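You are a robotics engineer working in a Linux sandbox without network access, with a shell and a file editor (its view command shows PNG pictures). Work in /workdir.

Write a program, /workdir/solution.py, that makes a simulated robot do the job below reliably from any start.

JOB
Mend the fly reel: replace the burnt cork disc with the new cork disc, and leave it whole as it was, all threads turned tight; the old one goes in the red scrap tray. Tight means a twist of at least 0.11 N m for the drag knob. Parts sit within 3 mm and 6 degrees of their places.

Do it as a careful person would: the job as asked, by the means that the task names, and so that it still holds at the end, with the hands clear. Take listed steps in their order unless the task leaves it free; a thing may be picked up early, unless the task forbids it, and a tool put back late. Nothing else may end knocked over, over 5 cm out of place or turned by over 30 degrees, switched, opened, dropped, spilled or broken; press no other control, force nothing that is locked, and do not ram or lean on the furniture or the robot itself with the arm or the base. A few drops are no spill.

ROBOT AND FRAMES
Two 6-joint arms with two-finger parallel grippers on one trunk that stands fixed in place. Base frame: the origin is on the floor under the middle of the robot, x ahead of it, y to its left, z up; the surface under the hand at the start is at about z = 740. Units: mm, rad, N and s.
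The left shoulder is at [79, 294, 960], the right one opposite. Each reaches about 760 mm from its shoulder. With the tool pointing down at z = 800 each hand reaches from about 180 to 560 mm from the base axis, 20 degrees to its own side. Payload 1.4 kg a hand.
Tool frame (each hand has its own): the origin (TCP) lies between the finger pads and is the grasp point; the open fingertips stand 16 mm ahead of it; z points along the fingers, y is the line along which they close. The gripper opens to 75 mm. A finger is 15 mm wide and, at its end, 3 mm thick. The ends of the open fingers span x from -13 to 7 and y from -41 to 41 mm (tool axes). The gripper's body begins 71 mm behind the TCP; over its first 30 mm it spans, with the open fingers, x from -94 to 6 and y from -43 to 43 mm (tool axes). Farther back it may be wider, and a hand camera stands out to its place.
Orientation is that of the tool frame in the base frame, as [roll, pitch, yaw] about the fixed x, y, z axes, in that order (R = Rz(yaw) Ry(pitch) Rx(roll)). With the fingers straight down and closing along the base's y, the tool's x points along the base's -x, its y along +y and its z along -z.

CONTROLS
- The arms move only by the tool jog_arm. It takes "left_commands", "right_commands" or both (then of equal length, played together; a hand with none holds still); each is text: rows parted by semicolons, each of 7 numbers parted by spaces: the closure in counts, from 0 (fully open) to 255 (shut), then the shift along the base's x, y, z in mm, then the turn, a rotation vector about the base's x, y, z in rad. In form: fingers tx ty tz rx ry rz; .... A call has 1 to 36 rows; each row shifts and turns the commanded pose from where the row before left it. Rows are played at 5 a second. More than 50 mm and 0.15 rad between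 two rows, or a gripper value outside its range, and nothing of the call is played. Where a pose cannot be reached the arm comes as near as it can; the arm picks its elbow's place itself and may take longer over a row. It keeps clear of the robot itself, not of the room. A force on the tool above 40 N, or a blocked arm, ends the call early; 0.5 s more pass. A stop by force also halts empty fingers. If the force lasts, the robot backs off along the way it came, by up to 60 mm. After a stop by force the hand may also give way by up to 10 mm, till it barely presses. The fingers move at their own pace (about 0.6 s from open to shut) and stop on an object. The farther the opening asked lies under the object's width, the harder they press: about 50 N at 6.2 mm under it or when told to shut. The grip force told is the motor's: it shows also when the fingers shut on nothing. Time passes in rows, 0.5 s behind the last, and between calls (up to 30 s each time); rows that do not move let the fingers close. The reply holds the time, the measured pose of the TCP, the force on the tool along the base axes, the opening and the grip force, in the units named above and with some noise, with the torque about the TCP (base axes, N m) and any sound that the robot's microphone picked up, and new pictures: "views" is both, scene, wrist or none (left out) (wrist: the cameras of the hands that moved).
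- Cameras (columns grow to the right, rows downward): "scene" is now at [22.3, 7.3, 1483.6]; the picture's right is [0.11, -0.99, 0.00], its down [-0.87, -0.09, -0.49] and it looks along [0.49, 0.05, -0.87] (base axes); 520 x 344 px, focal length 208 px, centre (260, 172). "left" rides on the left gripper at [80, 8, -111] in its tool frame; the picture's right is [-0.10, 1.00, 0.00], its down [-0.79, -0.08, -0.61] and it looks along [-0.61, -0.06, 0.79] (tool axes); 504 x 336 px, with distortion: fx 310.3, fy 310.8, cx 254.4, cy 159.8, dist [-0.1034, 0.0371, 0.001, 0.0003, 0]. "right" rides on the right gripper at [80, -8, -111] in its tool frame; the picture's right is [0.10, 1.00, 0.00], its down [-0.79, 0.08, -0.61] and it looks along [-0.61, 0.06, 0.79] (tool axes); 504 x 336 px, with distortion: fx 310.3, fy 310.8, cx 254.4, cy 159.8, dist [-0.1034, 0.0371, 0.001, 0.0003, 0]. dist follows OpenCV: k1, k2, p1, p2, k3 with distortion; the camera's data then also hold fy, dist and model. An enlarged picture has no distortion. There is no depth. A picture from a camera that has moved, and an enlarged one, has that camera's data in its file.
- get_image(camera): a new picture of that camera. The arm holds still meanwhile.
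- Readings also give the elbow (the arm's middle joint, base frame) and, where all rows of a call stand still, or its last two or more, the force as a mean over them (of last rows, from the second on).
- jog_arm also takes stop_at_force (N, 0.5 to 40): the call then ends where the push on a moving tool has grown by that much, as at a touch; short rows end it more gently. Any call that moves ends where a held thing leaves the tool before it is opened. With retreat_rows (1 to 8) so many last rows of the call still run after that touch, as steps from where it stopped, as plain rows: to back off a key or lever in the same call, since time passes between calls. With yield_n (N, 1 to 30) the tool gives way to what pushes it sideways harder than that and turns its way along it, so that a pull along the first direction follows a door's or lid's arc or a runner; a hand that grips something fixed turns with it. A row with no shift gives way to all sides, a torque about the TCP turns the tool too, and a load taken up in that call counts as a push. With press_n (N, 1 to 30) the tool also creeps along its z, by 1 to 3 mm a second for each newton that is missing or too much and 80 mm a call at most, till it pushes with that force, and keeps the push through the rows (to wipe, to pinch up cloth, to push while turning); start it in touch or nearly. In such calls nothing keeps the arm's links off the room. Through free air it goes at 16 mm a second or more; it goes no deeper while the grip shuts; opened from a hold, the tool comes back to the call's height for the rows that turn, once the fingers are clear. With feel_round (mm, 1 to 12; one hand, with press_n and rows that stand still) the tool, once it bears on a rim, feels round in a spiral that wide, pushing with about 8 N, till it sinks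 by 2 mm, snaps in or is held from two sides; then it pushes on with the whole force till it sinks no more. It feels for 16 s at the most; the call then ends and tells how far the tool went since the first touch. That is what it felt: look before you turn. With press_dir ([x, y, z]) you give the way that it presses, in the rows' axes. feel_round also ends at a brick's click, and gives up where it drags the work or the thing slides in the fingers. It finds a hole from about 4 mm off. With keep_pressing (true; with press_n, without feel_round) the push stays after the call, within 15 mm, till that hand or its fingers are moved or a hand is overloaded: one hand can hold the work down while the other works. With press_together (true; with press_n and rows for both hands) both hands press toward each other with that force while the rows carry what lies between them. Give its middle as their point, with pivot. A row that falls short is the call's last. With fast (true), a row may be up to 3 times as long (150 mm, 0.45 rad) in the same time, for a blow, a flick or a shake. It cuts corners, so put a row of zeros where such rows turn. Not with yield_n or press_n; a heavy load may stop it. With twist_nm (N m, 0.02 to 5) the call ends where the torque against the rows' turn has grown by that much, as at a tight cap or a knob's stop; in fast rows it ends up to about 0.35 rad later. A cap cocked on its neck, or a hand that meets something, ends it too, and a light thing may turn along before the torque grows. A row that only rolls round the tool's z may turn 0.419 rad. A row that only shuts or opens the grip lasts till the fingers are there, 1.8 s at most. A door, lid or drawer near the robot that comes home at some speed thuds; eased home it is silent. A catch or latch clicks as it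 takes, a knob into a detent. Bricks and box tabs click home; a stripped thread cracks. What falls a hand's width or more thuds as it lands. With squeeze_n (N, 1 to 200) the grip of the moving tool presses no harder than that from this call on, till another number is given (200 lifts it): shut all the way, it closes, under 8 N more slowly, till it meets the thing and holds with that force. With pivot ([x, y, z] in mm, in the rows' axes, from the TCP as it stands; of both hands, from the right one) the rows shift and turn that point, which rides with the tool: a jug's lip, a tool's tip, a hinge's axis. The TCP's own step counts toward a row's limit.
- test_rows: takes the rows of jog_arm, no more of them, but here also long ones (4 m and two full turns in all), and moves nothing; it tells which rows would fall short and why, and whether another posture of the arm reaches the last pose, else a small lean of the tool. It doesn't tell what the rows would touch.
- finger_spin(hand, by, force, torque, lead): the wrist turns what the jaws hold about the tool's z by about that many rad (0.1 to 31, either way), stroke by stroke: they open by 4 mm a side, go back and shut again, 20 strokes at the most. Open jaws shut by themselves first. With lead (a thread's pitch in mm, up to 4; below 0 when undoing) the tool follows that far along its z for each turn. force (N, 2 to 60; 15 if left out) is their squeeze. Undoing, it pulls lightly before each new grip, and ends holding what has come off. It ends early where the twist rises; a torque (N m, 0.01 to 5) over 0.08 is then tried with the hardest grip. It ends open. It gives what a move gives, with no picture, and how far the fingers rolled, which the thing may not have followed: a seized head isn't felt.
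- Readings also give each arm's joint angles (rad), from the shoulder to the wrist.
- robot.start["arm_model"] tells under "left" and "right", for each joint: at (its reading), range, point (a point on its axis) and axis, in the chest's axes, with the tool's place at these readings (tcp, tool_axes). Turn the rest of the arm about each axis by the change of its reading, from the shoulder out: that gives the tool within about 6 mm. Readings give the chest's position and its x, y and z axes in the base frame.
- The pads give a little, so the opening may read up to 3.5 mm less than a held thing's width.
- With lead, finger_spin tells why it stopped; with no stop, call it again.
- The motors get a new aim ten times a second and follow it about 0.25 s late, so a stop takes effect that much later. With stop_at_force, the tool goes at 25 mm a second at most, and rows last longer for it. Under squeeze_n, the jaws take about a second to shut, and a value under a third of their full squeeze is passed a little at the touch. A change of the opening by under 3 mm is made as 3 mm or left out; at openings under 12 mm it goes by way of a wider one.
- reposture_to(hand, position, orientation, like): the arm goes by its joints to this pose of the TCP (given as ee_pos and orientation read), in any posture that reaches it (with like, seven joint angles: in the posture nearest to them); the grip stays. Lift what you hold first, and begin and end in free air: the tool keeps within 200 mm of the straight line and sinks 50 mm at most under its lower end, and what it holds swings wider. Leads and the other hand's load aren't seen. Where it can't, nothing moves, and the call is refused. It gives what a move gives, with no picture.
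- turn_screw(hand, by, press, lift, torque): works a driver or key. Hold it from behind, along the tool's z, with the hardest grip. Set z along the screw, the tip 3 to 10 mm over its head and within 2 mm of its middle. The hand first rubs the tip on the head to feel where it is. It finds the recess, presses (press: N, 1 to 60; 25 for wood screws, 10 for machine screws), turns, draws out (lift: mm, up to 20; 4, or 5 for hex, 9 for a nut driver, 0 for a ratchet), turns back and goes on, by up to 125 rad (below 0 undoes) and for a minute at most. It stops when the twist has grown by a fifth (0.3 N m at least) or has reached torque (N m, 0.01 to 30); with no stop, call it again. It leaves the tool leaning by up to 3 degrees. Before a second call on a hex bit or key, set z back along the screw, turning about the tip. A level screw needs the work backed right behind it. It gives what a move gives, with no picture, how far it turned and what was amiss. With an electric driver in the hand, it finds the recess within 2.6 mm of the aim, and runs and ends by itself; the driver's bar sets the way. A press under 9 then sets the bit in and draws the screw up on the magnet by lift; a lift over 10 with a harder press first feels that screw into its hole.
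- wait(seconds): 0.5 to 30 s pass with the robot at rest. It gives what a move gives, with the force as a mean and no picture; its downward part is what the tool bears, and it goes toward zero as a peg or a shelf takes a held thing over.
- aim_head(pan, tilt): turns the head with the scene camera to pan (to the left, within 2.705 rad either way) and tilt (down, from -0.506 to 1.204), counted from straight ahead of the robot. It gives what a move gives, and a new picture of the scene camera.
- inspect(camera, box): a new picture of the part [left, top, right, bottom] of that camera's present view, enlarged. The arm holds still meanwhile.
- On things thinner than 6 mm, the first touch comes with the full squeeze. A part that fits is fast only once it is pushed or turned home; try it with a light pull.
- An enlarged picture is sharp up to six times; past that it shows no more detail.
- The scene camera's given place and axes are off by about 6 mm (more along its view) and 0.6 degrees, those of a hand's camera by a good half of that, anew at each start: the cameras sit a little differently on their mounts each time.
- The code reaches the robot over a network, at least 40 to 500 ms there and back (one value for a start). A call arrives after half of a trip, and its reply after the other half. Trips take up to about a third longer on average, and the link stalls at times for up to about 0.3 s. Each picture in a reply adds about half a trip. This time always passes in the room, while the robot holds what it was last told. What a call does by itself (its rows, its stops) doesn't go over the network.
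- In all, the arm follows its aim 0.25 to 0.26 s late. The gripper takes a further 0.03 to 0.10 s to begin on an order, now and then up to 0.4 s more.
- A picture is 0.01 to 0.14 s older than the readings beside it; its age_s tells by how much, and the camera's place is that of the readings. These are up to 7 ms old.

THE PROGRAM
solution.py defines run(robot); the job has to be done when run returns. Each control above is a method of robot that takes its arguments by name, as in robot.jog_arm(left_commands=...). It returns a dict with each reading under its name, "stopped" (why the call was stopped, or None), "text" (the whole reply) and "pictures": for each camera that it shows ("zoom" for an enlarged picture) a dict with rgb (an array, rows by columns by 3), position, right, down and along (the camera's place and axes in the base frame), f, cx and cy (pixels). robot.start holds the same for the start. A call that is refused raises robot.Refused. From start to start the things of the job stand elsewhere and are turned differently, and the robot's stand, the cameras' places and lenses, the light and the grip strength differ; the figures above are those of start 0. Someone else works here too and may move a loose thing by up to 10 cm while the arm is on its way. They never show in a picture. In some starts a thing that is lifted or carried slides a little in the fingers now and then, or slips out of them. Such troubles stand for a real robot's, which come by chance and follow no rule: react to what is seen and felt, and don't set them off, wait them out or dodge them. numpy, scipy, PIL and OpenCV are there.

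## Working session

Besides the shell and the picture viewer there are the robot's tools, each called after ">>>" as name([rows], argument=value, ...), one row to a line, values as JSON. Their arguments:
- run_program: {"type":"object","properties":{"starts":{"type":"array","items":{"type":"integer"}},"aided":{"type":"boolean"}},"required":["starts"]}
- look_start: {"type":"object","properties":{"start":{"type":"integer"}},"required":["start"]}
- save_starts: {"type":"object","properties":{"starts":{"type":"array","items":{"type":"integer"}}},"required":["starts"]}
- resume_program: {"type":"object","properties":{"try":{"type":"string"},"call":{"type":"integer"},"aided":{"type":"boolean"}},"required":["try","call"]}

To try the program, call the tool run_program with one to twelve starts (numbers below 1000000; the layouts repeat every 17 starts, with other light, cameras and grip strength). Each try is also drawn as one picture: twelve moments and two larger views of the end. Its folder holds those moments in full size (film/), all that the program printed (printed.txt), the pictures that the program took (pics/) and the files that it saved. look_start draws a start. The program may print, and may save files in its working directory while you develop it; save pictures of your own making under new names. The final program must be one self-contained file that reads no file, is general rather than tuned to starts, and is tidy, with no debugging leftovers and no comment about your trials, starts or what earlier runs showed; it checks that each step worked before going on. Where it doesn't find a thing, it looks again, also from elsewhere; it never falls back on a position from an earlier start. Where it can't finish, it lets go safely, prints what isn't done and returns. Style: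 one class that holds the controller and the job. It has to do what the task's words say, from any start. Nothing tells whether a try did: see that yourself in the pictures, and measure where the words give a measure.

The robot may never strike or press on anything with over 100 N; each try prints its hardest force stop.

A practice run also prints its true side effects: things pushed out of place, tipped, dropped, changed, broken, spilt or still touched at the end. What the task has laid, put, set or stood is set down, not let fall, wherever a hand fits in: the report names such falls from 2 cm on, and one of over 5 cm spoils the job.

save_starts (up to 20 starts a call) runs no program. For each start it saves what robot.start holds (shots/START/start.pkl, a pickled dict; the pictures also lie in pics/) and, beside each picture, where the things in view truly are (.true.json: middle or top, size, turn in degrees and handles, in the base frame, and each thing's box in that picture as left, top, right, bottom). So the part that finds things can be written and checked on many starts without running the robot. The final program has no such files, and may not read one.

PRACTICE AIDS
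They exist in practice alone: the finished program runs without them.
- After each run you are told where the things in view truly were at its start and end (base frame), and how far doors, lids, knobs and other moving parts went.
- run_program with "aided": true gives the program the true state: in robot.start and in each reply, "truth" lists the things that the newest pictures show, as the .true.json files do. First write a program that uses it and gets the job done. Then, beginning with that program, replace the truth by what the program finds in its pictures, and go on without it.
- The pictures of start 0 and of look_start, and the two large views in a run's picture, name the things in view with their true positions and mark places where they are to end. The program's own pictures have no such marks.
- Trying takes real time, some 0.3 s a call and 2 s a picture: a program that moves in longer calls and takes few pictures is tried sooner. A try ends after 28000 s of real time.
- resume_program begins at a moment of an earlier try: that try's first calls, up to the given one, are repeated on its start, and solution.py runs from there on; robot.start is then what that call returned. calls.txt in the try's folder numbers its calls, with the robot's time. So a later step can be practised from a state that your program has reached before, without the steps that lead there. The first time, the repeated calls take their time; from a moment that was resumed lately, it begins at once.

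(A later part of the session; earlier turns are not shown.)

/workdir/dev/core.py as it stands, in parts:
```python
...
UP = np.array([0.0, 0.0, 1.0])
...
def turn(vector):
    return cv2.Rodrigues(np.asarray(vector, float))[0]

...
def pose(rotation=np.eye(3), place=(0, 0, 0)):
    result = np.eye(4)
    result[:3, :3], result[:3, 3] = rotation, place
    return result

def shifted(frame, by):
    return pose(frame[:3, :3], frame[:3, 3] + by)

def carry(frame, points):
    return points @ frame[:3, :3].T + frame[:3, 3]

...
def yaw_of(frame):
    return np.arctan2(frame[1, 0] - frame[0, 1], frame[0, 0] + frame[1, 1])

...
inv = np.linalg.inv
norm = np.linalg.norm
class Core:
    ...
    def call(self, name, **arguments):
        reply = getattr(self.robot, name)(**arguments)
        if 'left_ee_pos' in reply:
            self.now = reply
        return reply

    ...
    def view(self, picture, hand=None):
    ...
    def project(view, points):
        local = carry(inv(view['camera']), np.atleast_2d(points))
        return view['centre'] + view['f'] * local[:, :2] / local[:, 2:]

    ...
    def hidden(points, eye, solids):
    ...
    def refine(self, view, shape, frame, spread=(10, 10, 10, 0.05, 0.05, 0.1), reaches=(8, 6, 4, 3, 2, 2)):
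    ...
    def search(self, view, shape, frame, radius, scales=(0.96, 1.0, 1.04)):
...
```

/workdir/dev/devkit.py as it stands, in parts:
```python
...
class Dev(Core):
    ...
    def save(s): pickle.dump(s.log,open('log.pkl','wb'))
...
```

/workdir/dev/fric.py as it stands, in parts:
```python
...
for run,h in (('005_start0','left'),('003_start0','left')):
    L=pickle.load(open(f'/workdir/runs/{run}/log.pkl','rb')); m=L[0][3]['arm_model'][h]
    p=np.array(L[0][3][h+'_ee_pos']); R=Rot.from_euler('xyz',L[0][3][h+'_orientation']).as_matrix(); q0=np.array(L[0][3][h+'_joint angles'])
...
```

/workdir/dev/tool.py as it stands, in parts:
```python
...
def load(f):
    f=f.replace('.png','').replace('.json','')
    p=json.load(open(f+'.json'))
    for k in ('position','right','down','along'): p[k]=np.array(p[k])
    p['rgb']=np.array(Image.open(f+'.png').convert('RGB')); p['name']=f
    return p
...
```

```bash
cd /workdir; cat dev/tool.py dev/ba.py dev/fit1.py; cat mont.py; cat runs/009_start0/out.txt | tail -60; ls runs/009_start0/pics | grep png
```

```text
"""dev-only helpers: loading pictures, free-dimension edge fits"""
import numpy as np, json, cv2, glob, pickle
from PIL import Image
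from scipy.spatial.transform import Rotation as Rot
from scipy.ndimage import map_coordinates
from scipy.optimize import least_squares
np.set_printoptions(precision=2,suppress=True,linewidth=200)
def load(f):
    f=f.replace('.png','').replace('.json','')
    p=json.load(open(f+'.json'))
    for k in ('position','right','down','along'): p[k]=np.array(p[k])
    p['rgb']=np.array(Image.open(f+'.png').convert('RGB')); p['name']=f
    return p
def axes(p):
    A=np.c_[p['right'],p['down'],p['along']]; u,_,v=np.linalg.svd(A); return u@v
def proj(p,X):
    d=(np.atleast_2d(X)-p['position'])@axes(p)
    return np.c_[p['cx']+p['f']*d[:,0]/d[:,2], p['cy']+p.get('fy',p['f'])*d[:,1]/d[:,2]]
def ray(p,uv):
    uv=np.atleast_2d(uv).astype(float)
    return np.c_[(uv[:,0]-p['cx'])/p['f'],(uv[:,1]-p['cy'])/p.get('fy',p['f']),np.ones(len(uv))]@axes(p).T
def onz(p,uv,z):
    d=ray(p,uv); return p['position']+d*((z-p['position'][2])/d[:,2])[:,None]
"""dev-only: bundle adjustment of part dimensions"""
from tool import *
def circ(x,y,r,z,n,a0=0,a1=2*np.pi):
    a=a0+(np.arange(n)+.5)*(a1-a0)/n
    return np.c_[x+r*np.cos(a),y+r*np.sin(a),np.full(n,z)],np.c_[-np.sin(a),np.cos(a),np.zeros(n)]
def hidden(P,eye,solids,eps=.25):
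    h=np.zeros(len(P),bool); d=eye-P
    for x,y,r,z0,z1 in solids:
        o=P[:,:2]-[x,y]; a=(d[:,:2]**2).sum(1)+1e-9; b=(o*d[:,:2]).sum(1); c=(o**2).sum(1)-(r-eps)**2
        q=b*b-a*c; s=np.sqrt(np.maximum(q,0))
        ta=(z0+eps-P[:,2])/d[:,2]; tb=(z1-eps-P[:,2])/d[:,2]
        lo=np.maximum.reduce([(-b-s)/a,np.minimum(ta,tb),np.zeros(len(P))]); hi=np.minimum.reduce([(-b+s)/a,np.maximum(ta,tb),np.ones(len(P))])
        h|=(q>0)&(hi>lo)
    return h
def sides(x,y,r,z0,z1,eye,n):
    v=eye[:2]-[x,y]; D=np.linalg.norm(v); a=np.arctan2(v[1],v[0]); b=np.arccos(min(1,r/D))
    z=z0+(np.arange(n)+.5)*(z1-z0)/n
    P=np.vstack([np.c_[np.full(n,x+r*np.cos(a+s*b)),np.full(n,y+r*np.sin(a+s*b)),z] for s in(-1,1)])
    return P,np.tile([0,0,1.],(2*n,1))
def pts(model,dm,eye):
    cur,sol,sid=model(dm)
    L=[circ(*c) for c in cur]+[sides(*s[:5],eye,s[5]) for s in sid]
    return np.vstack([l[0] for l in L]),np.vstack([l[1] for l in L]),sol,np.concatenate([np.full(len(l[0]),i) for i,l in enumerate(L)])
def pose(v): return Rot.from_euler('zxy',[v[5],v[3],v[4]]).as_matrix(),v[:3]
def project(model,dm,p,v):
    R,t=pose(v); eye=(p['position']-t)@R
    P,T,sol,ids=pts(model,dm,eye)
    return P,T,sol,eye,proj(p,P@R.T+t),ids
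def match(model,dm,p,v,rng):
    P,T,sol,eye,uv,ids=project(model,dm,p,v); R,t=pose(v)
    tv=proj(p,(P+.1*T)@R.T+t)-uv; n=np.c_[-tv[:,1],tv[:,0]]; n/=np.linalg.norm(n,axis=1)[:,None]
    H,W=p['rgb'].shape[:2]
    ok=~hidden(P,eye,sol)&(uv[:,0]>3)&(uv[:,0]<W-4)&(uv[:,1]>3)&(uv[:,1]<H-4)
    if 'g' not in p:
        im=cv2.GaussianBlur(np.sqrt(p['rgb'].astype(np.float32)*255),(0,0),.8); p['g']=(cv2.Sobel(im,-1,1,0)/8,cv2.Sobel(im,-1,0,1)/8)
    s=np.arange(-rng,rng+.01,.25)
    X=(uv[:,None,:]+s[None,:,None]*n[:,None,:]-.5).astype(np.float32)
    gx,gy=[cv2.remap(g,X[...,0],X[...,1],cv2.INTER_CUBIC,borderMode=cv2.BORDER_REPLICATE) for g in p['g']]
    gn=np.linalg.norm(gx*n[:,None,0,None]+gy*n[:,None,1,None],axis=2); gt=np.linalg.norm(gx*n[:,None,1,None]-gy*n[:,None,0,None],axis=2)
    pk=np.zeros_like(gn,bool); pk[:,1:-1]=(gn[:,1:-1]>=gn[:,:-2])&(gn[:,1:-1]>gn[:,2:])
    sc=np.where(pk&(gn>2*gt)&(gn>2.5),np.minimum(gn,15)*np.exp(-.5*(s/(rng*.6))**2),0)
    k=sc.argmax(1); ok&=sc.max(1)>0
    return ok,uv+s[k][:,None]*n,n
def solve(model,dm,free,pics,V,rngs=(10,6,4,3,2,2),mask=None,verbose=True):
    dm=dict(dm); V=np.array(V,float); mask=np.ones(6,bool) if mask is None else np.array(mask,bool)
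    for it,rng in enumerate(rngs):
        M=[match(model,dm,p,v,rng) for p,v in zip(pics,V)]
        fr=free if it>0 else []
        def un(x):
            d=dict(dm); d.update(zip(fr,x[:len(fr)])); W=V.copy(); W[:,mask]=x[len(fr):].reshape(len(V),-1); return d,W
        def res(x):
            d,W=un(x)
            return np.concatenate([((project(model,d,p,v)[4]-m[1])*m[2]).sum(1)[m[0]] for p,v,m in zip(pics,W,M)]+[.05*(x[:len(fr)]-[dm[k] for k in fr]),(2*(W-V)[:,3:]).ravel()])
        r=least_squares(res,np.r_[[dm[k] for k in fr],V[:,mask].ravel()],loss='cauchy',f_scale=rng/5,x_scale='jac',max_nfev=12)
        dm,V=un(r.x)
    if verbose: print('med',np.median(abs(r.fun)).round(2),'n',len(r.fun),{k:round(float(dm[k]),2) for k in free})
    return dm,V
def draw(model,dm,p,v,s=2):
    P,T,sol,eye,uv,ids=project(model,dm,p,v); im=cv2.resize(p['rgb'],None,fx=s,fy=s,interpolation=cv2.INTER_CUBIC)
    for u in uv[~hidden(P,eye,sol)]:
        if abs(u).max()<5000: cv2.circle(im,(int(u[0]*s),int(u[1]*s)),1,(255,0,255),-1)
    return im
def sheet(ims,f,cols=3):
    h=max(i.shape[0] for i in ims);w=max(i.shape[1] for i in ims); M=np.zeros((h*((len(ims)+cols-1)//cols),w*cols,3),np.uint8)
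    for k,i in enumerate(ims): M[h*(k//cols):h*(k//cols)+i.shape[0],w*(k%cols):w*(k%cols)+i.shape[1]]=i
    Image.fromarray(M).save(f)
from ba import *
def model(d):
    cur=[(0,0,46,0,120),(0,0,d['rhub'],d['zhub'],50),(0,0,d['rcap'],d['zcap'],40),(0,0,d['rk'],d['zk'],40),(d['xw'],0,d['rw'],d['zw'],16),(0,0,d['rb'],d['zb'],120),(0,0,46,d['zl'],100),(d['xh'],0,d['rh'],d['zh'],16)]
    cur+=[(d['R']*np.cos(a),d['R']*np.sin(a),d['r'],0,16) for a in np.radians(18+36*np.arange(10))]
    sol=[(0,0,46,-3,0),(0,0,46,-27,d['zl']),(0,0,42,-27,0),(0,0,d['rhub'],0,d['zhub']),(0,0,14,d['zhub']+3,d['zk']),(d['xh'],0,6,0,17),(d['xw'],0,d['rw'],0,d['zw'])]
    return cur,sol,[(0,0,d['rhub'],0,d['zhub'],6),(0,0,14,17,28,6)]
dm=dict(rhub=17,zhub=12,rcap=9,zcap=30,rk=13.5,zk=29.5,xw=-36,rw=4.3,zw=4,rb=52,zb=-33,zl=-24,xh=35,rh=5.5,zh=16,R=34.5,r=4.7)
pics=[load(f) for f in sorted(glob.glob('/workdir/runs/003_start0/pics/*zoom.png'))[:9]]+[load('/workdir/runs/002_start0/pics/007_zoom')]
V=[]
for p in pics:
    hsv=cv2.cvtColor(p['rgb'],cv2.COLOR_RGB2HSV); m=((hsv[...,0]>20)&(hsv[...,0]<45)&(hsv[...,2]>120)&(hsv[...,0]>28)).astype(np.uint8)
    n,l,st,c=cv2.connectedComponentsWithStats(m); c=c[1:][(st[1:,4]>80)&(st[1:,4]<1500)]
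    X=onz(p,c,776)[:,:2]
    r=least_squares(lambda x:np.linalg.norm(X-x,axis=1)-34.5,[378,4],loss='cauchy')
    V.append([*r.x,776,0,0,np.radians(-111)])
dm,V=solve(model,dm,[],pics,V,rngs=(10,8,6,4))
dm,V=solve(model,dm,list(dm),pics,V,rngs=(5,5,4,3,2,2))
for v,p in zip(V,pics):
    R,t=pose(v); R0=Rot.from_euler('z',-111,degrees=True).as_matrix()
    E=R0@R.T; ctrue=E@(p['position']-t)+[378,4,776]
    print(p['name'][-8:],'obj err',t-[378,4,776],'cam rot err',np.degrees(Rot.from_matrix(E).as_rotvec()),'cam pos err',ctrue-p['position'])
sheet([draw(model,dm,p,v,1.5) for p,v in zip(pics,V)][:9:2]+[draw(model,dm,pics[-1],V[-1],1.5)],'/tmp/a.png',2)
import sys
from PIL import Image, ImageDraw
def mont(files,out,cols=3,scale=1.0):
    ims=[Image.open(f).convert('RGB') for f in files]
    w=int(max(i.width for i in ims)*scale);h=int(max(i.height for i in ims)*scale)
    rows=(len(ims)+cols-1)//cols
    M=Image.new('RGB',(w*cols,h*rows))
    for k,(i,f) in enumerate(zip(ims,files)):
        i=i.resize((int(i.width*scale),int(i.height*scale)),Image.LANCZOS)
        ImageDraw.Draw(i).text((2,2),'/'.join(f.split('/')[-3:]).replace('pics/',''),fill=(255,0,255))
        M.paste(i,(w*(k%cols),h*(k//cols)))
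    M.save(out)
if __name__=='__main__':
    mont(sys.argv[4:],sys.argv[1],int(sys.argv[2]),float(sys.argv[3]))
3 mount 0.9868421052631579 [-0.82  1.98 -0.51]
5 0.8945868945868946 [378.66  16.77 776.98] [383.96  11.5  775.98] [-0.   -0.35  0.54 -3.9  -0.13  0.  ] [-9.3   9.1   1.28]
7 0.8912037037037037 [381.35  12.31 775.85] [383.27  12.17 775.84] [-0.01 -0.37  0.47 -3.78  0.08  2.25] [-8.54  9.71  0.92]
9 0.8677494199535963 [382.84  11.83 777.01] [382.92  11.27 776.6 ] [-0.01 -0.43  0.44 -3.86 -0.05  1.99] [-8.81 10.18  0.09]
11 0.8599348534201955 [384.47  12.04 775.52] [384.19  12.13 775.66] [-0.01 -0.36  0.57 -4.01 -0.04  2.31] [-8.64 10.29  1.29]
13 0.8926014319809069 [383.7   12.74 776.32] [383.74  12.78 776.23] [-0.01 -0.34  0.63 -4.1   0.01  2.46] [-8.73 10.31  1.61]
16 look 0.85 [382.86  11.73 776.35] [ 0.02 -0.17] -111.9 in tool [-4.09  3.31 49.9 ]
28 turned t 42.8 [383.85  13.58 806.73] [-0.02 -0.73 53.99] F [0.1, -1.7, 9.2] T [0.08, -0.17, -0.01] gap 26.8 50.2
34 turned t 59.8 [383.14  12.95 807.93] [ 0.56 -0.61 53.52] F [4.9, -4.3, 6.9] T [0.07, -0.03, -0.05] gap 26.3 50.0
42 turned t 78.4 [383.15  12.92 808.53] [ 0.58 -0.03 53.83] F [3.1, -3.1, 9.2] T [0.01, -0.05, -0.04] gap 26.6 49.4
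49 turned t 96.2 [382.01  12.12 809.2 ] [ 0.67 -0.6  53.58] F [1.5, -1.3, 9.2] T [-0.21, -0.17, -0.06] gap 26.3 49.6
56 turned t 114.2 [382.13  11.79 809.35] [ 0.87  0.04 53.94] F [1.5, -0.9, 8.7] T [-0.38, -0.39, -0.09] gap 26.6 50.2
65 turned t 133.9 [381.92  10.97 810.9 ] [ 0.7   0.1  53.82] F [3.9, -3.9, 8.2] T [-0.03, -0.12, -0.08] gap 26.3 50.4
71 turned t 151.1 [382.02  12.16 809.8 ] [ 0.68 -0.3  53.79] F [1.9, -1.7, 10.2] T [-0.08, -0.11, -0.01] gap 26.6 50.3
80 turned t 170.6 [382.63  11.77 811.44] [ 0.28 -0.26 54.19] F [2.3, -1.9, 8.7] T [0.01, -0.12, -0.04] gap 26.3 49.9
86 turned t 187.6 [381.81  11.06 811.09] [ 0.7   0.03 53.65] F [0.8, -0.7, 8.1] T [-0.35, -0.28, -0.01] gap 26.6 49.5
95 turned t 207.1 [382.63  10.56 814.45] [ 0.52 -0.05 54.06] F [1.3, -1.3, 8.9] T [-0.21, -0.18, -0.03] gap 26.5 50.1
102 turned t 224.9 [381.6   10.45 813.02] [ 0.58  0.1  53.65] F [4.8, -3.9, 7.5] T [-0.14, -0.15, -0.05] gap 26.6 49.5
108 turned t 241.9 [381.07   9.   813.06] [ 0.47  0.11 53.53] F [4.3, -4.1, 8.5] T [0.0, -0.11, -0.03] gap 26.6 50.3
116 look 0.81 [381.39  10.14 776.22] [0.01 0.56] -109.9 in tool [-0.37 -2.38 37.24]
122 knob up t 258.4 [380.97  10.09 839.15] [  0.25   0.19 -42.94] F [0.9, -1.0, -0.4] T [-0.03, 0.0, -0.02] gap 26.6 18.4
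124    truth [('reel frame', [383.0, 1.0, 769.0], -109.0, 0), ('reel spool', [377.0, 3.0, 771.0], -109.0, 0), ('drag knob', [376.0, 3.0, 827.0], 57.0, 0)]
129 above t 264.9 [315.13 239.4  763.73] [ -0.13  -0.2  -13.33] F [-0.2, 1.5, -0.2] T [0.01, -0.01, -0.02] gap 26.6 18.5
130 down t 266.3 [316.44 239.   758.83] [ -0.1   -0.43 -13.15] F [-0.7, 0.3, 1.4] T [-0.01, -0.05, -0.01] gap 26.6 18.8
131 let go t 267.5 [316.65 238.99 758.28] [ -0.05  -0.6  -13.15] F [0.0, 0.1, 0.9] T [0.01, 0.03, 0.0] gap 41.8 0.0
133    truth [('drag knob', [313.0, 230.0, 749.0], 87.0, 0)]
147 look 0.85 [382.59  11.26 776.35] [-0.3   0.27] -109.6 in tool [-0.19  1.43 56.31]
157 look 0.85 [382.04  11.31 777.15] [-0.27 -0.61] -109.8 in tool [-0.42 -0.12 16.68]
159 look 0.81 [381.87  11.26 777.55] [-0.01 -0.78] -109.6 in tool [-0.85  0.14 16.48]
159 spool grip t 300.8 [381.95  11.71 794.34] [  -0.24    0.12 -109.53] F [-1.0, 1.8, -0.5] T [0.0, -0.03, 0.01] gap 33.1 37.8
160 lift t 302.6 [381.97  11.79 804.86] [  -0.47    0.19 -109.47] F [0.3, 0.4, -1.9] T [0.04, 0.01, -0.01] gap 33.1 38.0
161 look 0.77 [380.75   9.68 785.74] [0.4  0.11] -109.6 in tool [-2.58 -0.22 19.  ]
161    truth [('reel frame', [382.0, 1.0, 769.0], -109.0, 0), ('reel spool', [376.0, 3.0, 782.0], -109.0, 0)]
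162 lift t 304.7 [381.8   12.06 830.88] [  -0.12    0.13 -109.7 ] F [0.5, 0.1, -1.5] T [-0.03, -0.02, -0.03] gap 33.1 38.0
163 look 0.79 [381.72  11.25 814.  ] [ 0.7  -0.91] -109.7 in tool [-0.92  0.14 16.84]
163    truth [('reel frame', [382.0, 1.0, 769.0], -109.0, 0), ('reel spool', [376.0, 3.0, 808.0], -109.0, 0)]
164 lift t 306.7 [384.17  10.   852.6 ] [   0.05    0.01 -109.71] F [1.9, -2.4, -1.4] T [-0.01, 0.01, -0.02] gap 33.1 38.1
165 look 0.72 [383.24   8.14 834.23] [-0.02  0.01] -109.9 in tool [-2.38 -0.01 18.51]
165    truth [('reel frame', [382.0, 1.0, 769.0], -109.0, 0), ('reel spool', [378.0, 1.0, 829.0], -109.0, 0)]
166 lift t 308.4 [382.79  11.47 871.29] [   0.16    0.   -109.71] F [-0.1, -1.2, -1.9] T [-0.02, -0.02, -0.02] gap 33.1 38.0
167 look 0.81 [382.3   10.81 854.02] [ 0.92 -0.38] -110.0 in tool [-1.12 -0.02 17.08]
167    truth [('reel frame', [382.0, 1.0, 769.0], -109.0, 0), ('reel spool', [377.0, 2.0, 848.0], -109.0, 0)]
171 above t 313.2 [336.2  134.72 789.64] [  -0.05   -0.06 -109.44] F [-4.1, 2.7, -0.4] T [-0.02, -0.06, 0.06] gap 33.1 38.1
172 down t 314.6 [337.69 133.01 784.71] [   0.46   -0.25 -109.51] F [0.2, 0.6, -1.0] T [0.0, 0.03, 0.04] gap 33.1 38.2
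173 let go t 315.9 [337.39 133.41 783.09] [   0.35   -0.19 -109.5 ] F [0.9, -0.8, -0.1] T [0.02, 0.02, 0.0] gap 48.2 0.1
175    truth [('reel spool', [331.0, 123.0, 762.0], -109.0, 0)]
200 [{'name': 'reel frame', 'centre': [382.0, 1.0, 769.0], 'size': [104.0, 116.0, 58.0], 'yaw': -109.0, 'tilt': 0, 'foot_top_z': [740.0, 798.0]}, {'name': 'new cork disc', 'centre': [434.0, 373.0, 760.0], 'size': [42.0, 42.0, 8.0], 'yaw': -114.0, 'tilt': 0, 'foot_top_z': [756.0, 764.0]}, {'name': 'reel spool', 'centre': [331.0, 123.0, 762.0], 'size': [92.0, 92.0, 44.0], 'yaw': -109.0, 'tilt': 0, 'foot_top_z': [740.0, 784.0]}, {'name': 'drag knob', 'centre': [313.0, 230.0, 749.0], 'size': [28.0, 28.0, 18.0], 'yaw': 87.0, 'tilt': 0, 'foot_top_z': [740.0, 758.0]}, {'name': 'red scrap tray', 'top': [499.0, -157.0, 744.0], 'size': [100.0, 80.0], 'yaw': 96.0}, {'name': 'reel service board', 'centre': [474.0, 309.0, 750.0], 'size': [160.0, 200.0, 21.0], 'yaw': -114.0, 'tilt': 0, 'foot_top_z': [740.0, 761.0]}, {'name': 'scrap tray', 'centre': [499.0, -157.0, 751.0], 'size': [110.0, 90.0, 22.0], 'yaw': -84.0, 'tilt': 0, 'foot_top_z': [740.0, 762.0]}, {'name': 'leaflet', 'centre': [713.0, 116.0, 873.0], 'size': [420.0, 193.0, 265.0], 'yaw': -90.0, 'tilt': 0, 'foot_top_z': [740.0, 1005.0]}, {'name': 'ratchet plate', 'centre': [376.0, 3.0, 766.0], 'size': [40.0, 40.0, 12.0], 'yaw': -109.0, 'tilt': 0, 'foot_top_z': [760.0, 772.0]}, {'name': 'burnt cork disc', 'centre': [376.0, 3.0, 756.0], 'size': [42.0, 42.0, 8.0], 'yaw': -109.0, 'tilt': 0, 'foot_top_z': [752.0, 760.0]}]
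200 [382.59  11.26 776.35] -0.7492548379624998
000_left.png
000_right.png
000_scene.png
004_zoom.png
006_zoom.png
008_zoom.png
011_zoom.png
013_zoom.png
016_zoom.png
020_zoom.png
142_zoom.png
150_zoom.png
151_zoom.png
161_zoom.png
165_zoom.png
167_zoom.png
169_zoom.png
172_zoom.png
174_zoom.png
176_zoom.png
186_zoom.png
189_zoom.png
191_zoom.png
193_zoom.png
195_zoom.png
197_zoom.png
206_zoom.png
211_zoom.png
213_zoom.png
215_zoom.png
218_zoom.png
220_zoom.png
223_zoom.png
225_zoom.png
227_zoom.png
229_zoom.png
232_zoom.png
```

View /tmp/b.png

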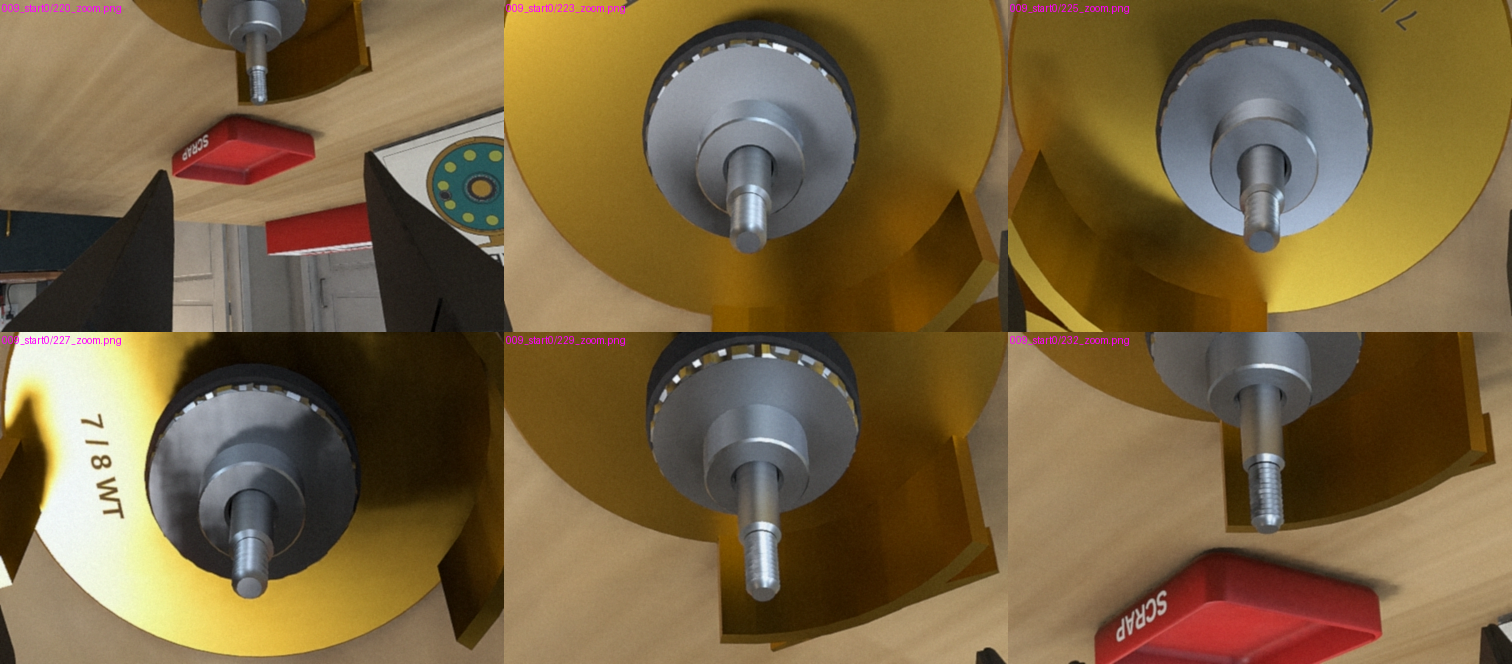

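```bash
cd /workdir; P=runs/009_start0/pics; python3 mont.py /tmp/a.png 3 1.2 $P/211_zoom.png $P/213_zoom.png $P/215_zoom.png $P/218_zoom.png $P/150_zoom.png $P/151_zoom.png $P/161_zoom.png $P/165_zoom.png $P/174_zoom.png
```

```text
(no output)
```

View /tmp/a.png

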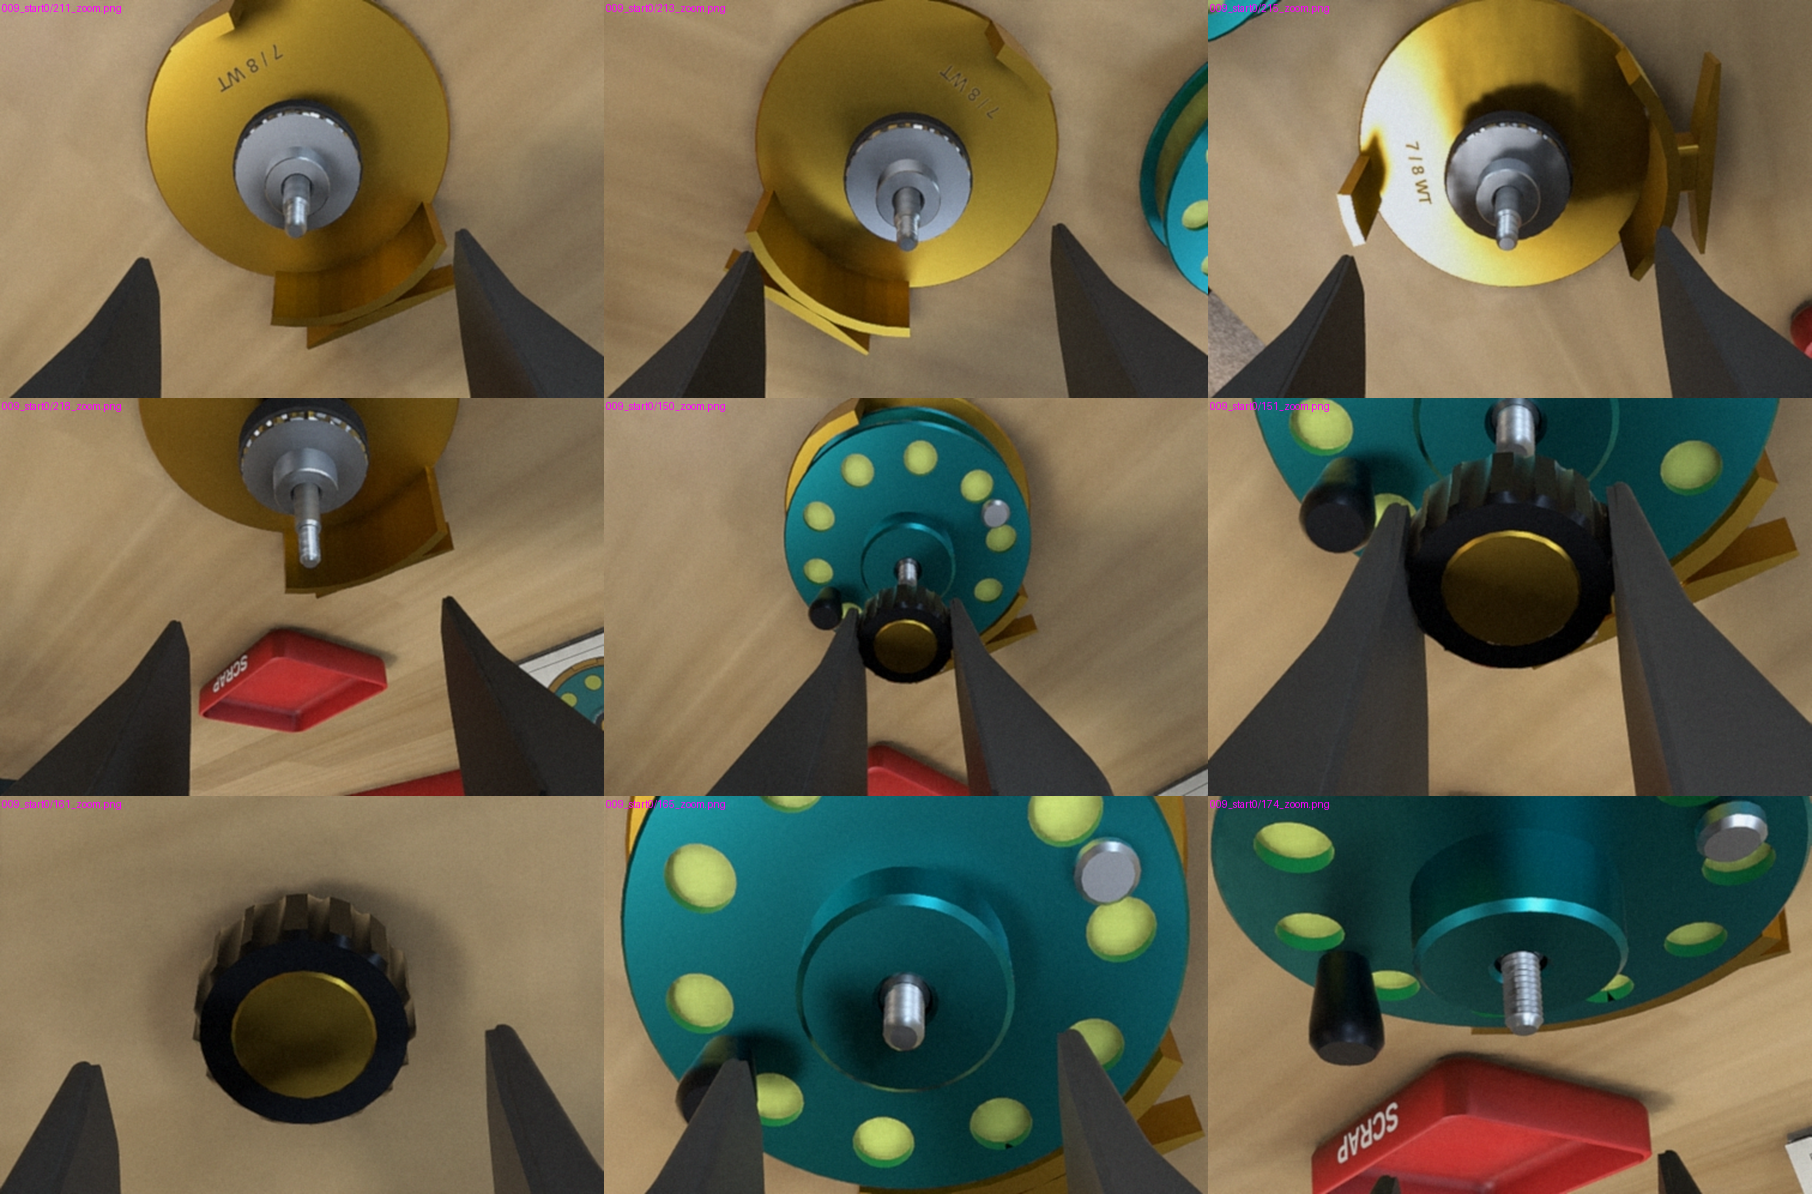

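```bash
cd /workdir/dev; cat > replay.py <<'EOF'
"""dev-only: rebuild views of a run offline; free-dimension fits with Core-style shapes"""
import sys,glob,pickle,os
sys.path.insert(0,'/workdir/dev')
import core
from core import *
from PIL import Image
from scipy.optimize import least_squares
np.set_printoptions(precision=2,suppress=True,linewidth=200)
class Fake: pass
def open_run(d,cls=Core):
    d='/workdir/runs/'+d; log=pickle.load(open(d+'/log.pkl','rb'))
    files=sorted(f for f in glob.glob(d+'/pics/*.png') if not os.path.basename(f).startswith('000'))
    files.sort(key=lambda f:int(os.path.basename(f).split('_')[0])); k=0; pics={}
    for c,p in log[0][3]['pictures'].items():
        if os.path.exists(f'{d}/pics/000_{c}.png'): p['rgb']=np.array(Image.open(f'{d}/pics/000_{c}.png').convert('RGB'))
    for e in log[1:]:
        for c,p in (e[3].get('pictures') or {}).items():
            p['file']=files[k]; pics[int(os.path.basename(files[k]).split('_')[0])]=e; k+=1
    r=Fake(); r.start=log[0][3]; c=cls(r); c.log=log; c.pics=pics; return c
def get(c,n):
    e=c.pics[n]; p=list(e[3]['pictures'].values())[0]; p['rgb']=np.array(Image.open(p['file']).convert('RGB'))
    c.now=[x[3] for x in c.log[:e[0]+1] if 'left_ee_pos' in x[3]][-1]
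    if len(e)>4: c.offsets,c.shift,c.mount=e[4]
    h=e[2].get('camera'); v=c.view(p,h if h in('left','right') else None); v['n']=n; return v
def samples(shape,eye):
    P,T=[],[]
    for x,y,r,z,*a in shape.get('rings',()):
        a0,a1=np.radians(a) if a else (0,2*np.pi); n=int(shape.get('n',60)); t=a0+(np.arange(n)+.5)*(a1-a0)/n
        P.append(np.c_[x+r*np.cos(t),y+r*np.sin(t),0*t+z]); T.append(np.c_[-np.sin(t),np.cos(t),0*t])
    L=[np.array(l,float) for l in shape.get('lines',())]
    for r,lo,hi in shape.get('flanks',()):
        for s in(-1,1):
            t=np.arctan2(eye[1],eye[0])+s*np.arccos(min(1,r/norm(eye[:2]))); L.append(np.array([[r*np.cos(t),r*np.sin(t),z] for z in(lo,hi)]))
    for l in L:
        for a,b in zip(l[:-1],l[1:]):
            P.append(a+np.outer((np.arange(10)+.5)/10,b-a)); T.append(np.tile((b-a)/norm(b-a),(10,1)))
    return np.vstack(P),np.vstack(T)
def pix(v,shape,F):
    eye=carry(inv(F),v['camera'][:3,3]); P,T=samples(shape,eye); return Core.project(v,carry(F,P)),P,T,eye
def match(v,shape,F,rng):
    uv,P,T,eye=pix(v,shape,F); t=Core.project(v,carry(F,P+.1*T))-uv; n=t[:,::-1]*[-1,1]/norm(t,axis=1)[:,None]
    H,W=v['free'].shape; ok=~Core.hidden(P,eye,shape.get('solids',()))&np.all((uv>3)&(uv<[W-4,H-4]),1)
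    ok[ok]=v['free'][uv[ok,1].astype(int),uv[ok,0].astype(int)]>0
    s=np.arange(-rng,rng+.01,.25); X=(uv[:,None]+s[:,None]*n[:,None]-.5).astype(np.float32)
    gx,gy=[cv2.remap(g,X[...,0],X[...,1],cv2.INTER_CUBIC,borderMode=cv2.BORDER_REPLICATE) for g in v['slopes']]
    nx,ny=n.T[:,:,None,None]; gn,gt=norm(gx*nx+gy*ny,axis=2),norm(gx*ny-gy*nx,axis=2)
    pk=np.zeros_like(gn,bool); pk[:,1:-1]=(gn[:,1:-1]>=gn[:,:-2])&(gn[:,1:-1]>gn[:,2:])
    sc=np.where(pk&(gn>2*gt)&(gn>2.5),np.minimum(gn,15)*np.exp(-.5*(s/(rng*.6))**2),0)
    return ok&(sc.max(1)>0),uv+s[sc.argmax(1)][:,None]*n,n,ok
def bump(F,x): return pose(turn(x[3:]/100)@F[:3,:3],F[:3,3]+x[:3])
def ba(models,dm,free,views,Fs,rngs=(8,6,4,3,2,2),sd=(3,3,3,.4,.4,2)):
    dm=dict(dm); F0=list(Fs); X=np.zeros((len(views),6))
    if callable(models): models=[models]*len(views)
    for it,rng in enumerate(rngs):
        M=[match(v,m(dm),bump(F,x),rng) for v,F,x,m in zip(views,F0,X,models)]; fr=free if it else []
        def un(x): return {**dm,**dict(zip(fr,x[:len(fr)]))},x[len(fr):].reshape(-1,6)
        def res(x):
            d,Y=un(x)
            return np.concatenate([((pix(v,mo(d),bump(F,y))[0]-m[1])*m[2]).sum(1)[m[0]] for v,F,y,m,mo in zip(views,F0,Y,M,models)]+[.05*(x[:len(fr)]-[dm[k] for k in fr]),(Y/sd).ravel()])
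        r=least_squares(res,np.r_[[dm[k] for k in fr],X.ravel()],loss='cauchy',f_scale=rng/5,x_scale='jac',max_nfev=8); dm,X=un(r.x)
    print('med',np.median(abs(r.fun)).round(2),{k:round(float(dm[k]),2) for k in free})
    return dm,[bump(F,x) for F,x in zip(F0,X)]
def draw(v,shape,F,s=1.5):
    uv,P,T,eye=pix(v,shape,F); im=cv2.resize(v['rgb'],None,fx=s,fy=s,interpolation=cv2.INTER_CUBIC)
    for u in uv[~Core.hidden(P,eye,shape.get('solids',()))]:
        if abs(u).max()<5000: cv2.circle(im,(int(u[0]*s),int(u[1]*s)),1,(255,0,255),-1)
    cv2.putText(im,str(v.get('n','')),(3,14),0,.5,(255,255,255)); return im
def sheet(ims,f='/tmp/a.png',cols=3):
    h=max(i.shape[0] for i in ims);w=max(i.shape[1] for i in ims); M=np.zeros((h*((len(ims)+cols-1)//cols),w*cols,3),np.uint8)
    for k,i in enumerate(ims): M[h*(k//cols):h*(k//cols)+i.shape[0],w*(k%cols):w*(k%cols)+i.shape[1]]=i
    Image.fromarray(M).save(f)
def onz(v,uv,z):
    d=np.c_[(np.atleast_2d(uv)-v['centre'])/v['f'],np.ones(len(np.atleast_2d(uv)))]@v['camera'][:3,:3].T; e=v['camera'][:3,3]
    return e+d*((z-e[2])/d[:,2])[:,None]
EOF
cat > f2.py <<'EOF'
from replay import *
c=open_run('009_start0'); c.offsets['left']=np.radians([-0.01,-0.34,0.63,-4.1,0.01,2.46]); c.shift['left']=np.array([-8.73,10.31,1.61]); c.mount['left']=shifted(c.mount['left'],[-0.82,1.98,-0.51])
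def at(r,a,z): return [r*np.cos(np.radians(a)),r*np.sin(np.radians(a)),z]
def model(d):
    w,p=d['w'],d['p']
    return dict(rings=[(0,0,52,3),(0,0,d['rp'],d['zp']),(0,0,d['rh'],d['zh']),(0,0,d['rb'],d['zh']),(0,0,21,d['zc']),(0,0,d['rt'],d['zt']),
       (0,0,d['ri'],d['zw'],90-w,90+w),(0,0,d['ro'],d['zw'],90-w,90+w),(0,0,d['ri'],d['zw'],-90-p,-90+p),(0,0,d['ro'],d['zw'],-90-p,-90+p)],
       lines=[[at(d['ri'],a,3),at(d['ri'],a,d['zw'])] for a in(90-w,90+w,-90-p,-90+p)],
       flanks=[(d['rs'],33,46),(d['rn'],49,56),(10,24,31)],
       solids=[(0,0,21,12,20),(0,0,19,20,d['zp']),(0,0,10,20,d['zh']),(0,0,4,0,47),(0,0,3,0,57)])
dm=dict(rp=19.5,zp=23,rh=10,zh=32,rb=4.5,zc=12.5,rt=2.2,zt=58,ri=48,ro=52,zw=37,w=35,p=12,rs=4,rn=3)
V=[get(c,n) for n in (211,213,215,218,223,225,227,229,232)]
F=pose(turn(UP*np.radians(-109)),[382.5,11.2,740])
sheet([draw(v,model(dm),F,1.2) for v in V])
EOF
python3 f2.py
```

```text
(no output)
```

View /tmp/a.png

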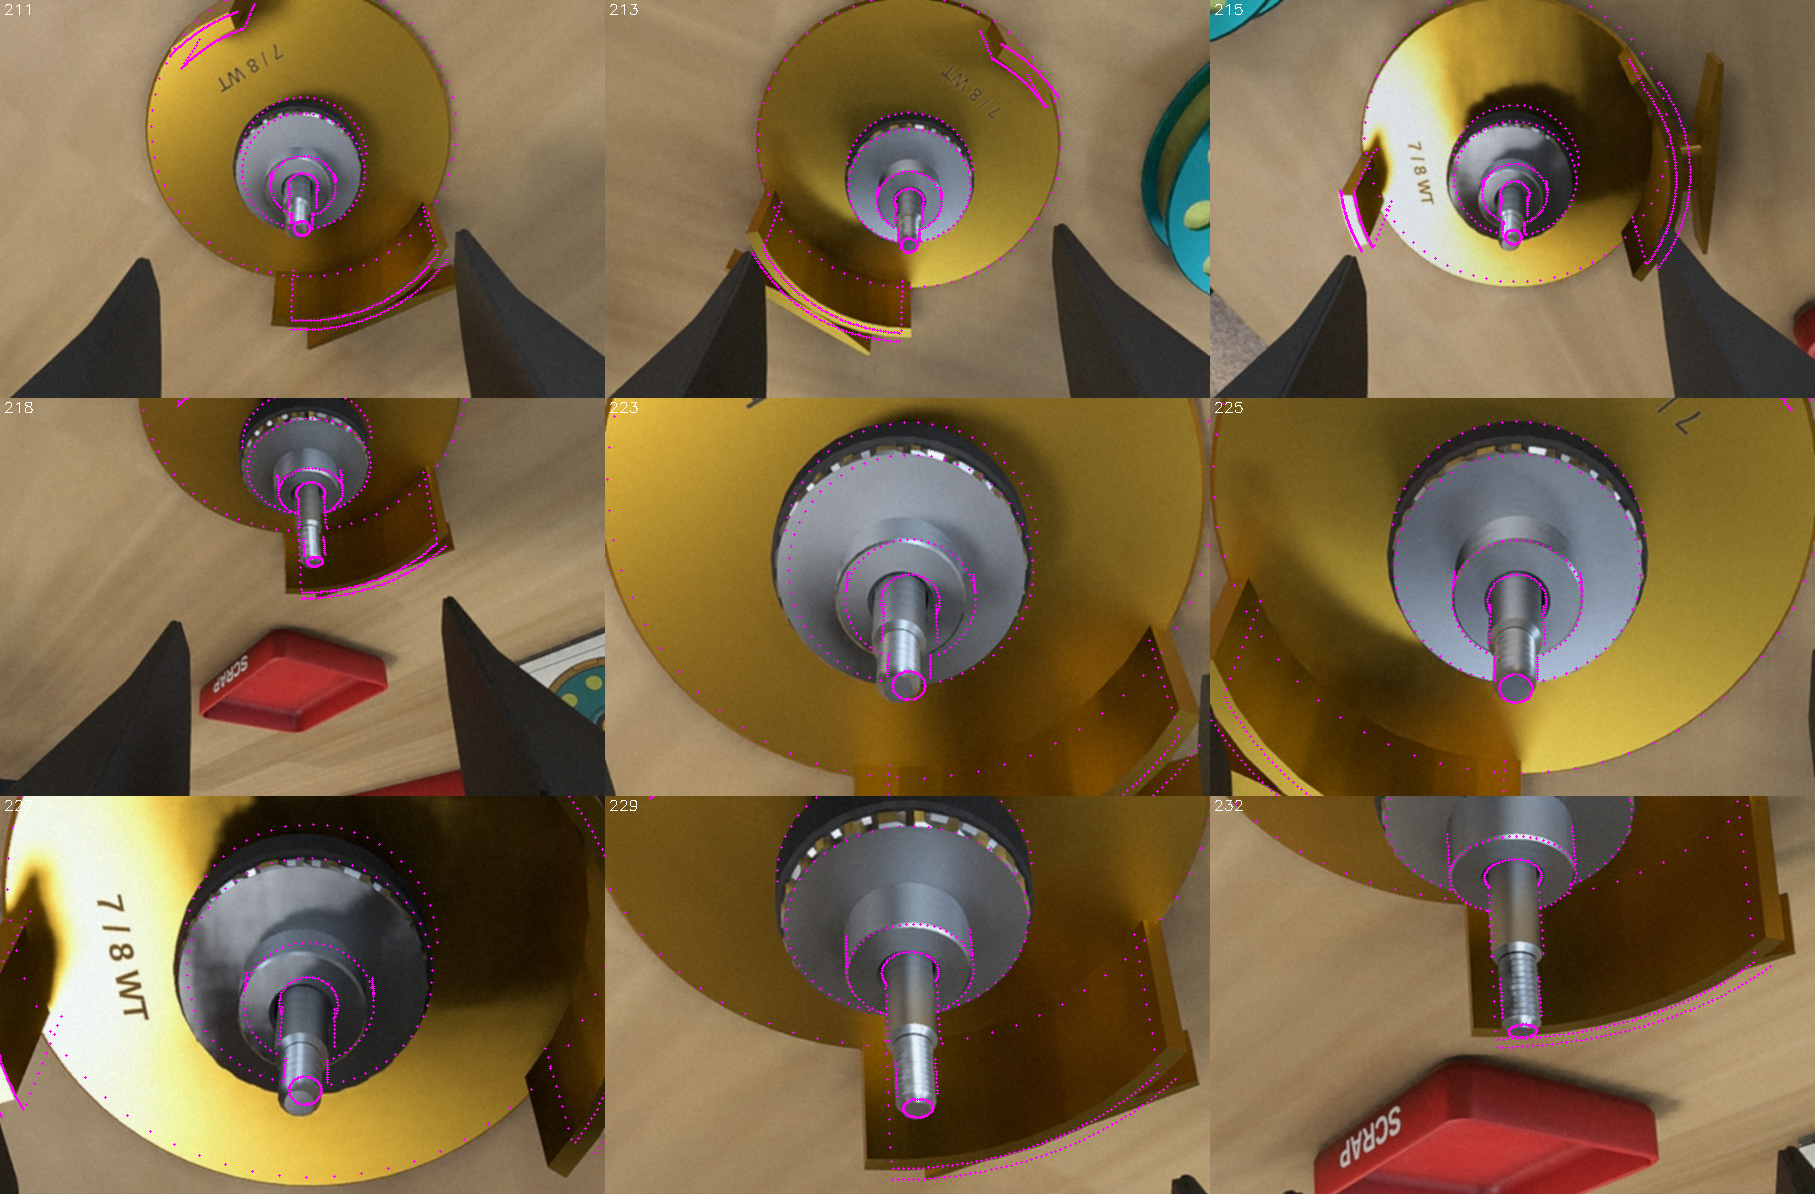

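```bash
cd /workdir/dev; sed -i '$d' f2.py; cat >> f2.py <<'EOF'
dm.update(w=40,zw=36,p=10)
Fs=[]
for v in V:
    sh=dict(rings=[(0,0,52,3),(0,0,19.5,23),(0,0,10,32),(0,0,21,12.5)],solids=model(dm)['solids'])
    G,q=c.refine(v,sh,c.search(v,sh,F,4,(1,)),(3,3,1,.004,.004,.02)); Fs.append(G)
dm,Fs=ba(model,dm,list(dm),V,Fs,(8,8,6,4,3,2,2))
for G in Fs: print(G[:3,3],np.degrees(G[:2,2]),np.degrees(yaw_of(G)))
sheet([draw(v,model(dm),G,1.2) for v,G in zip(V,Fs)][2:8])
EOF
python3 f2.py
```

```text
med 0.27 {'rp': 19.74, 'zp': 22.81, 'rh': 10.09, 'zh': 31.39, 'rb': 4.99, 'zc': 12.14, 'rt': 2.03, 'zt': 58.05, 'ri': 47.91, 'ro': 52.01, 'zw': 34.08, 'w': 39.92, 'p': 9.8, 'rs': 3.9, 'rn': 3.04}
[381.23   9.85 741.29] [0.19 0.17] -109.84123268214465
[382.14  10.94 740.72] [0.   0.13] -110.0514829681974
[380.64  10.65 741.09] [ 0.16 -0.48] -109.9091589126768
[381.86   9.87 740.34] [0.04 0.09] -109.33482582393506
[381.03  10.42 741.09] [ 0.31 -0.11] -109.76929132428359
[382.32  11.19 740.85] [-0.25 -0.31] -110.28232835393044
[381.07  10.91 741.59] [ 0.22 -0.32] -109.6115211632796
[382.5   10.88 742.11] [-1.77  1.74] -109.5183457485557
[383.26  10.6  740.85] [-1.74  1.36] -109.61766748278518
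```

View /tmp/a.png

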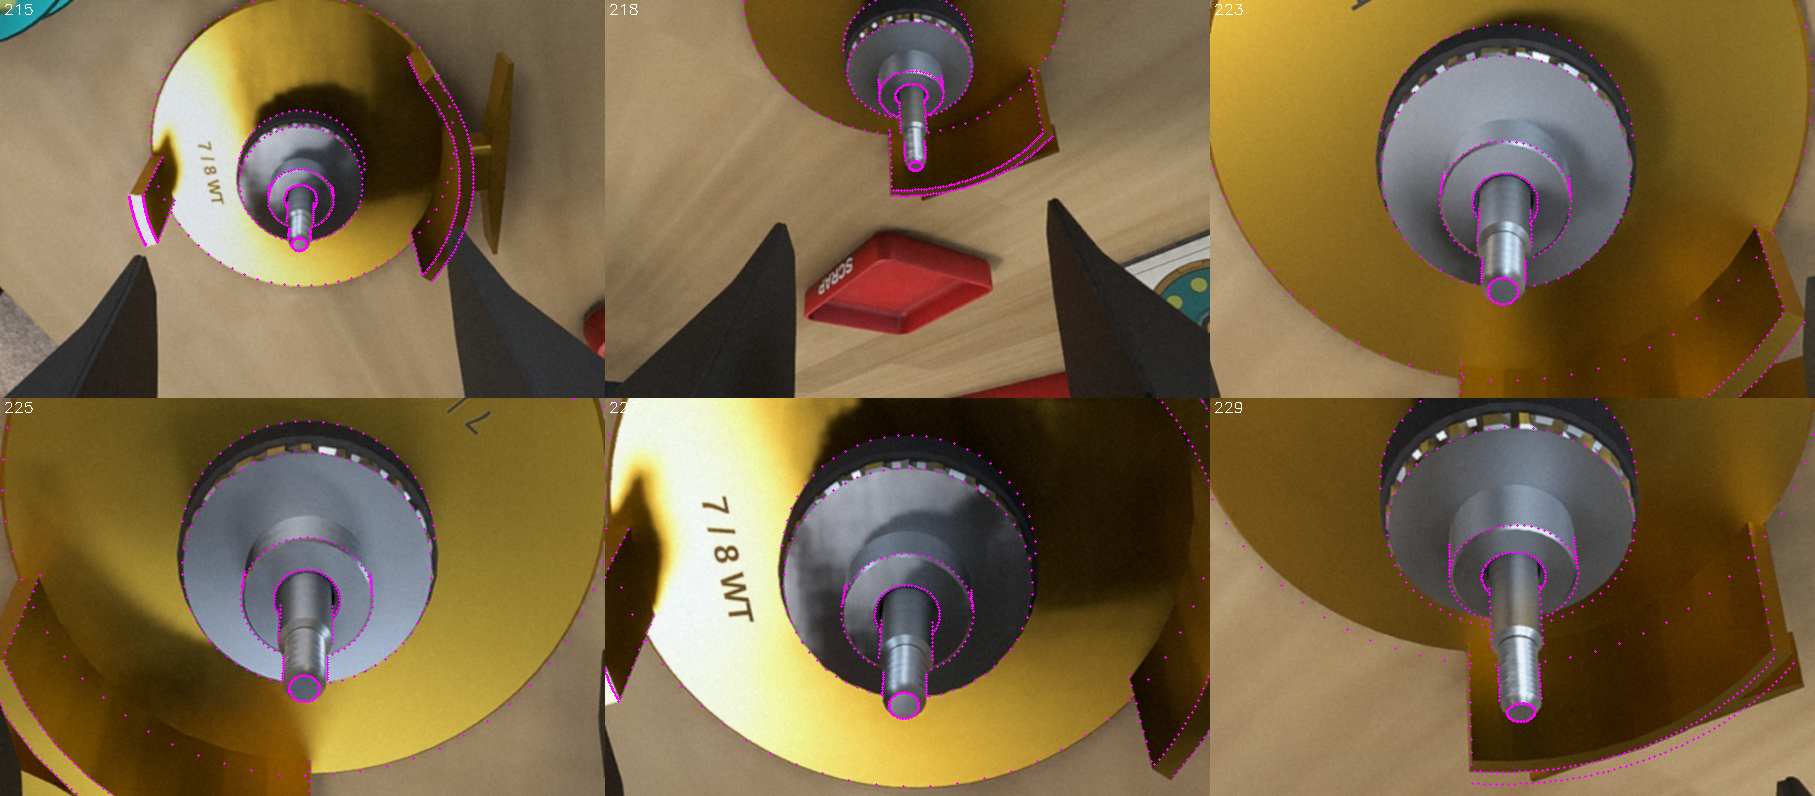

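```bash
cd /workdir; ls shots/0 shots/0/pics; python3 mont.py /tmp/a.png 4 0.92 $(for i in $(seq 0 15); do echo shots/$i/pics/000_scene.png; done)
```

```text
shots/0:
pics
start.pkl

shots/0/pics:
000_left.json
000_left.png
000_left.true.json
000_right.json
000_right.png
000_right.true.json
000_scene.json
000_scene.png
000_scene.true.json
```

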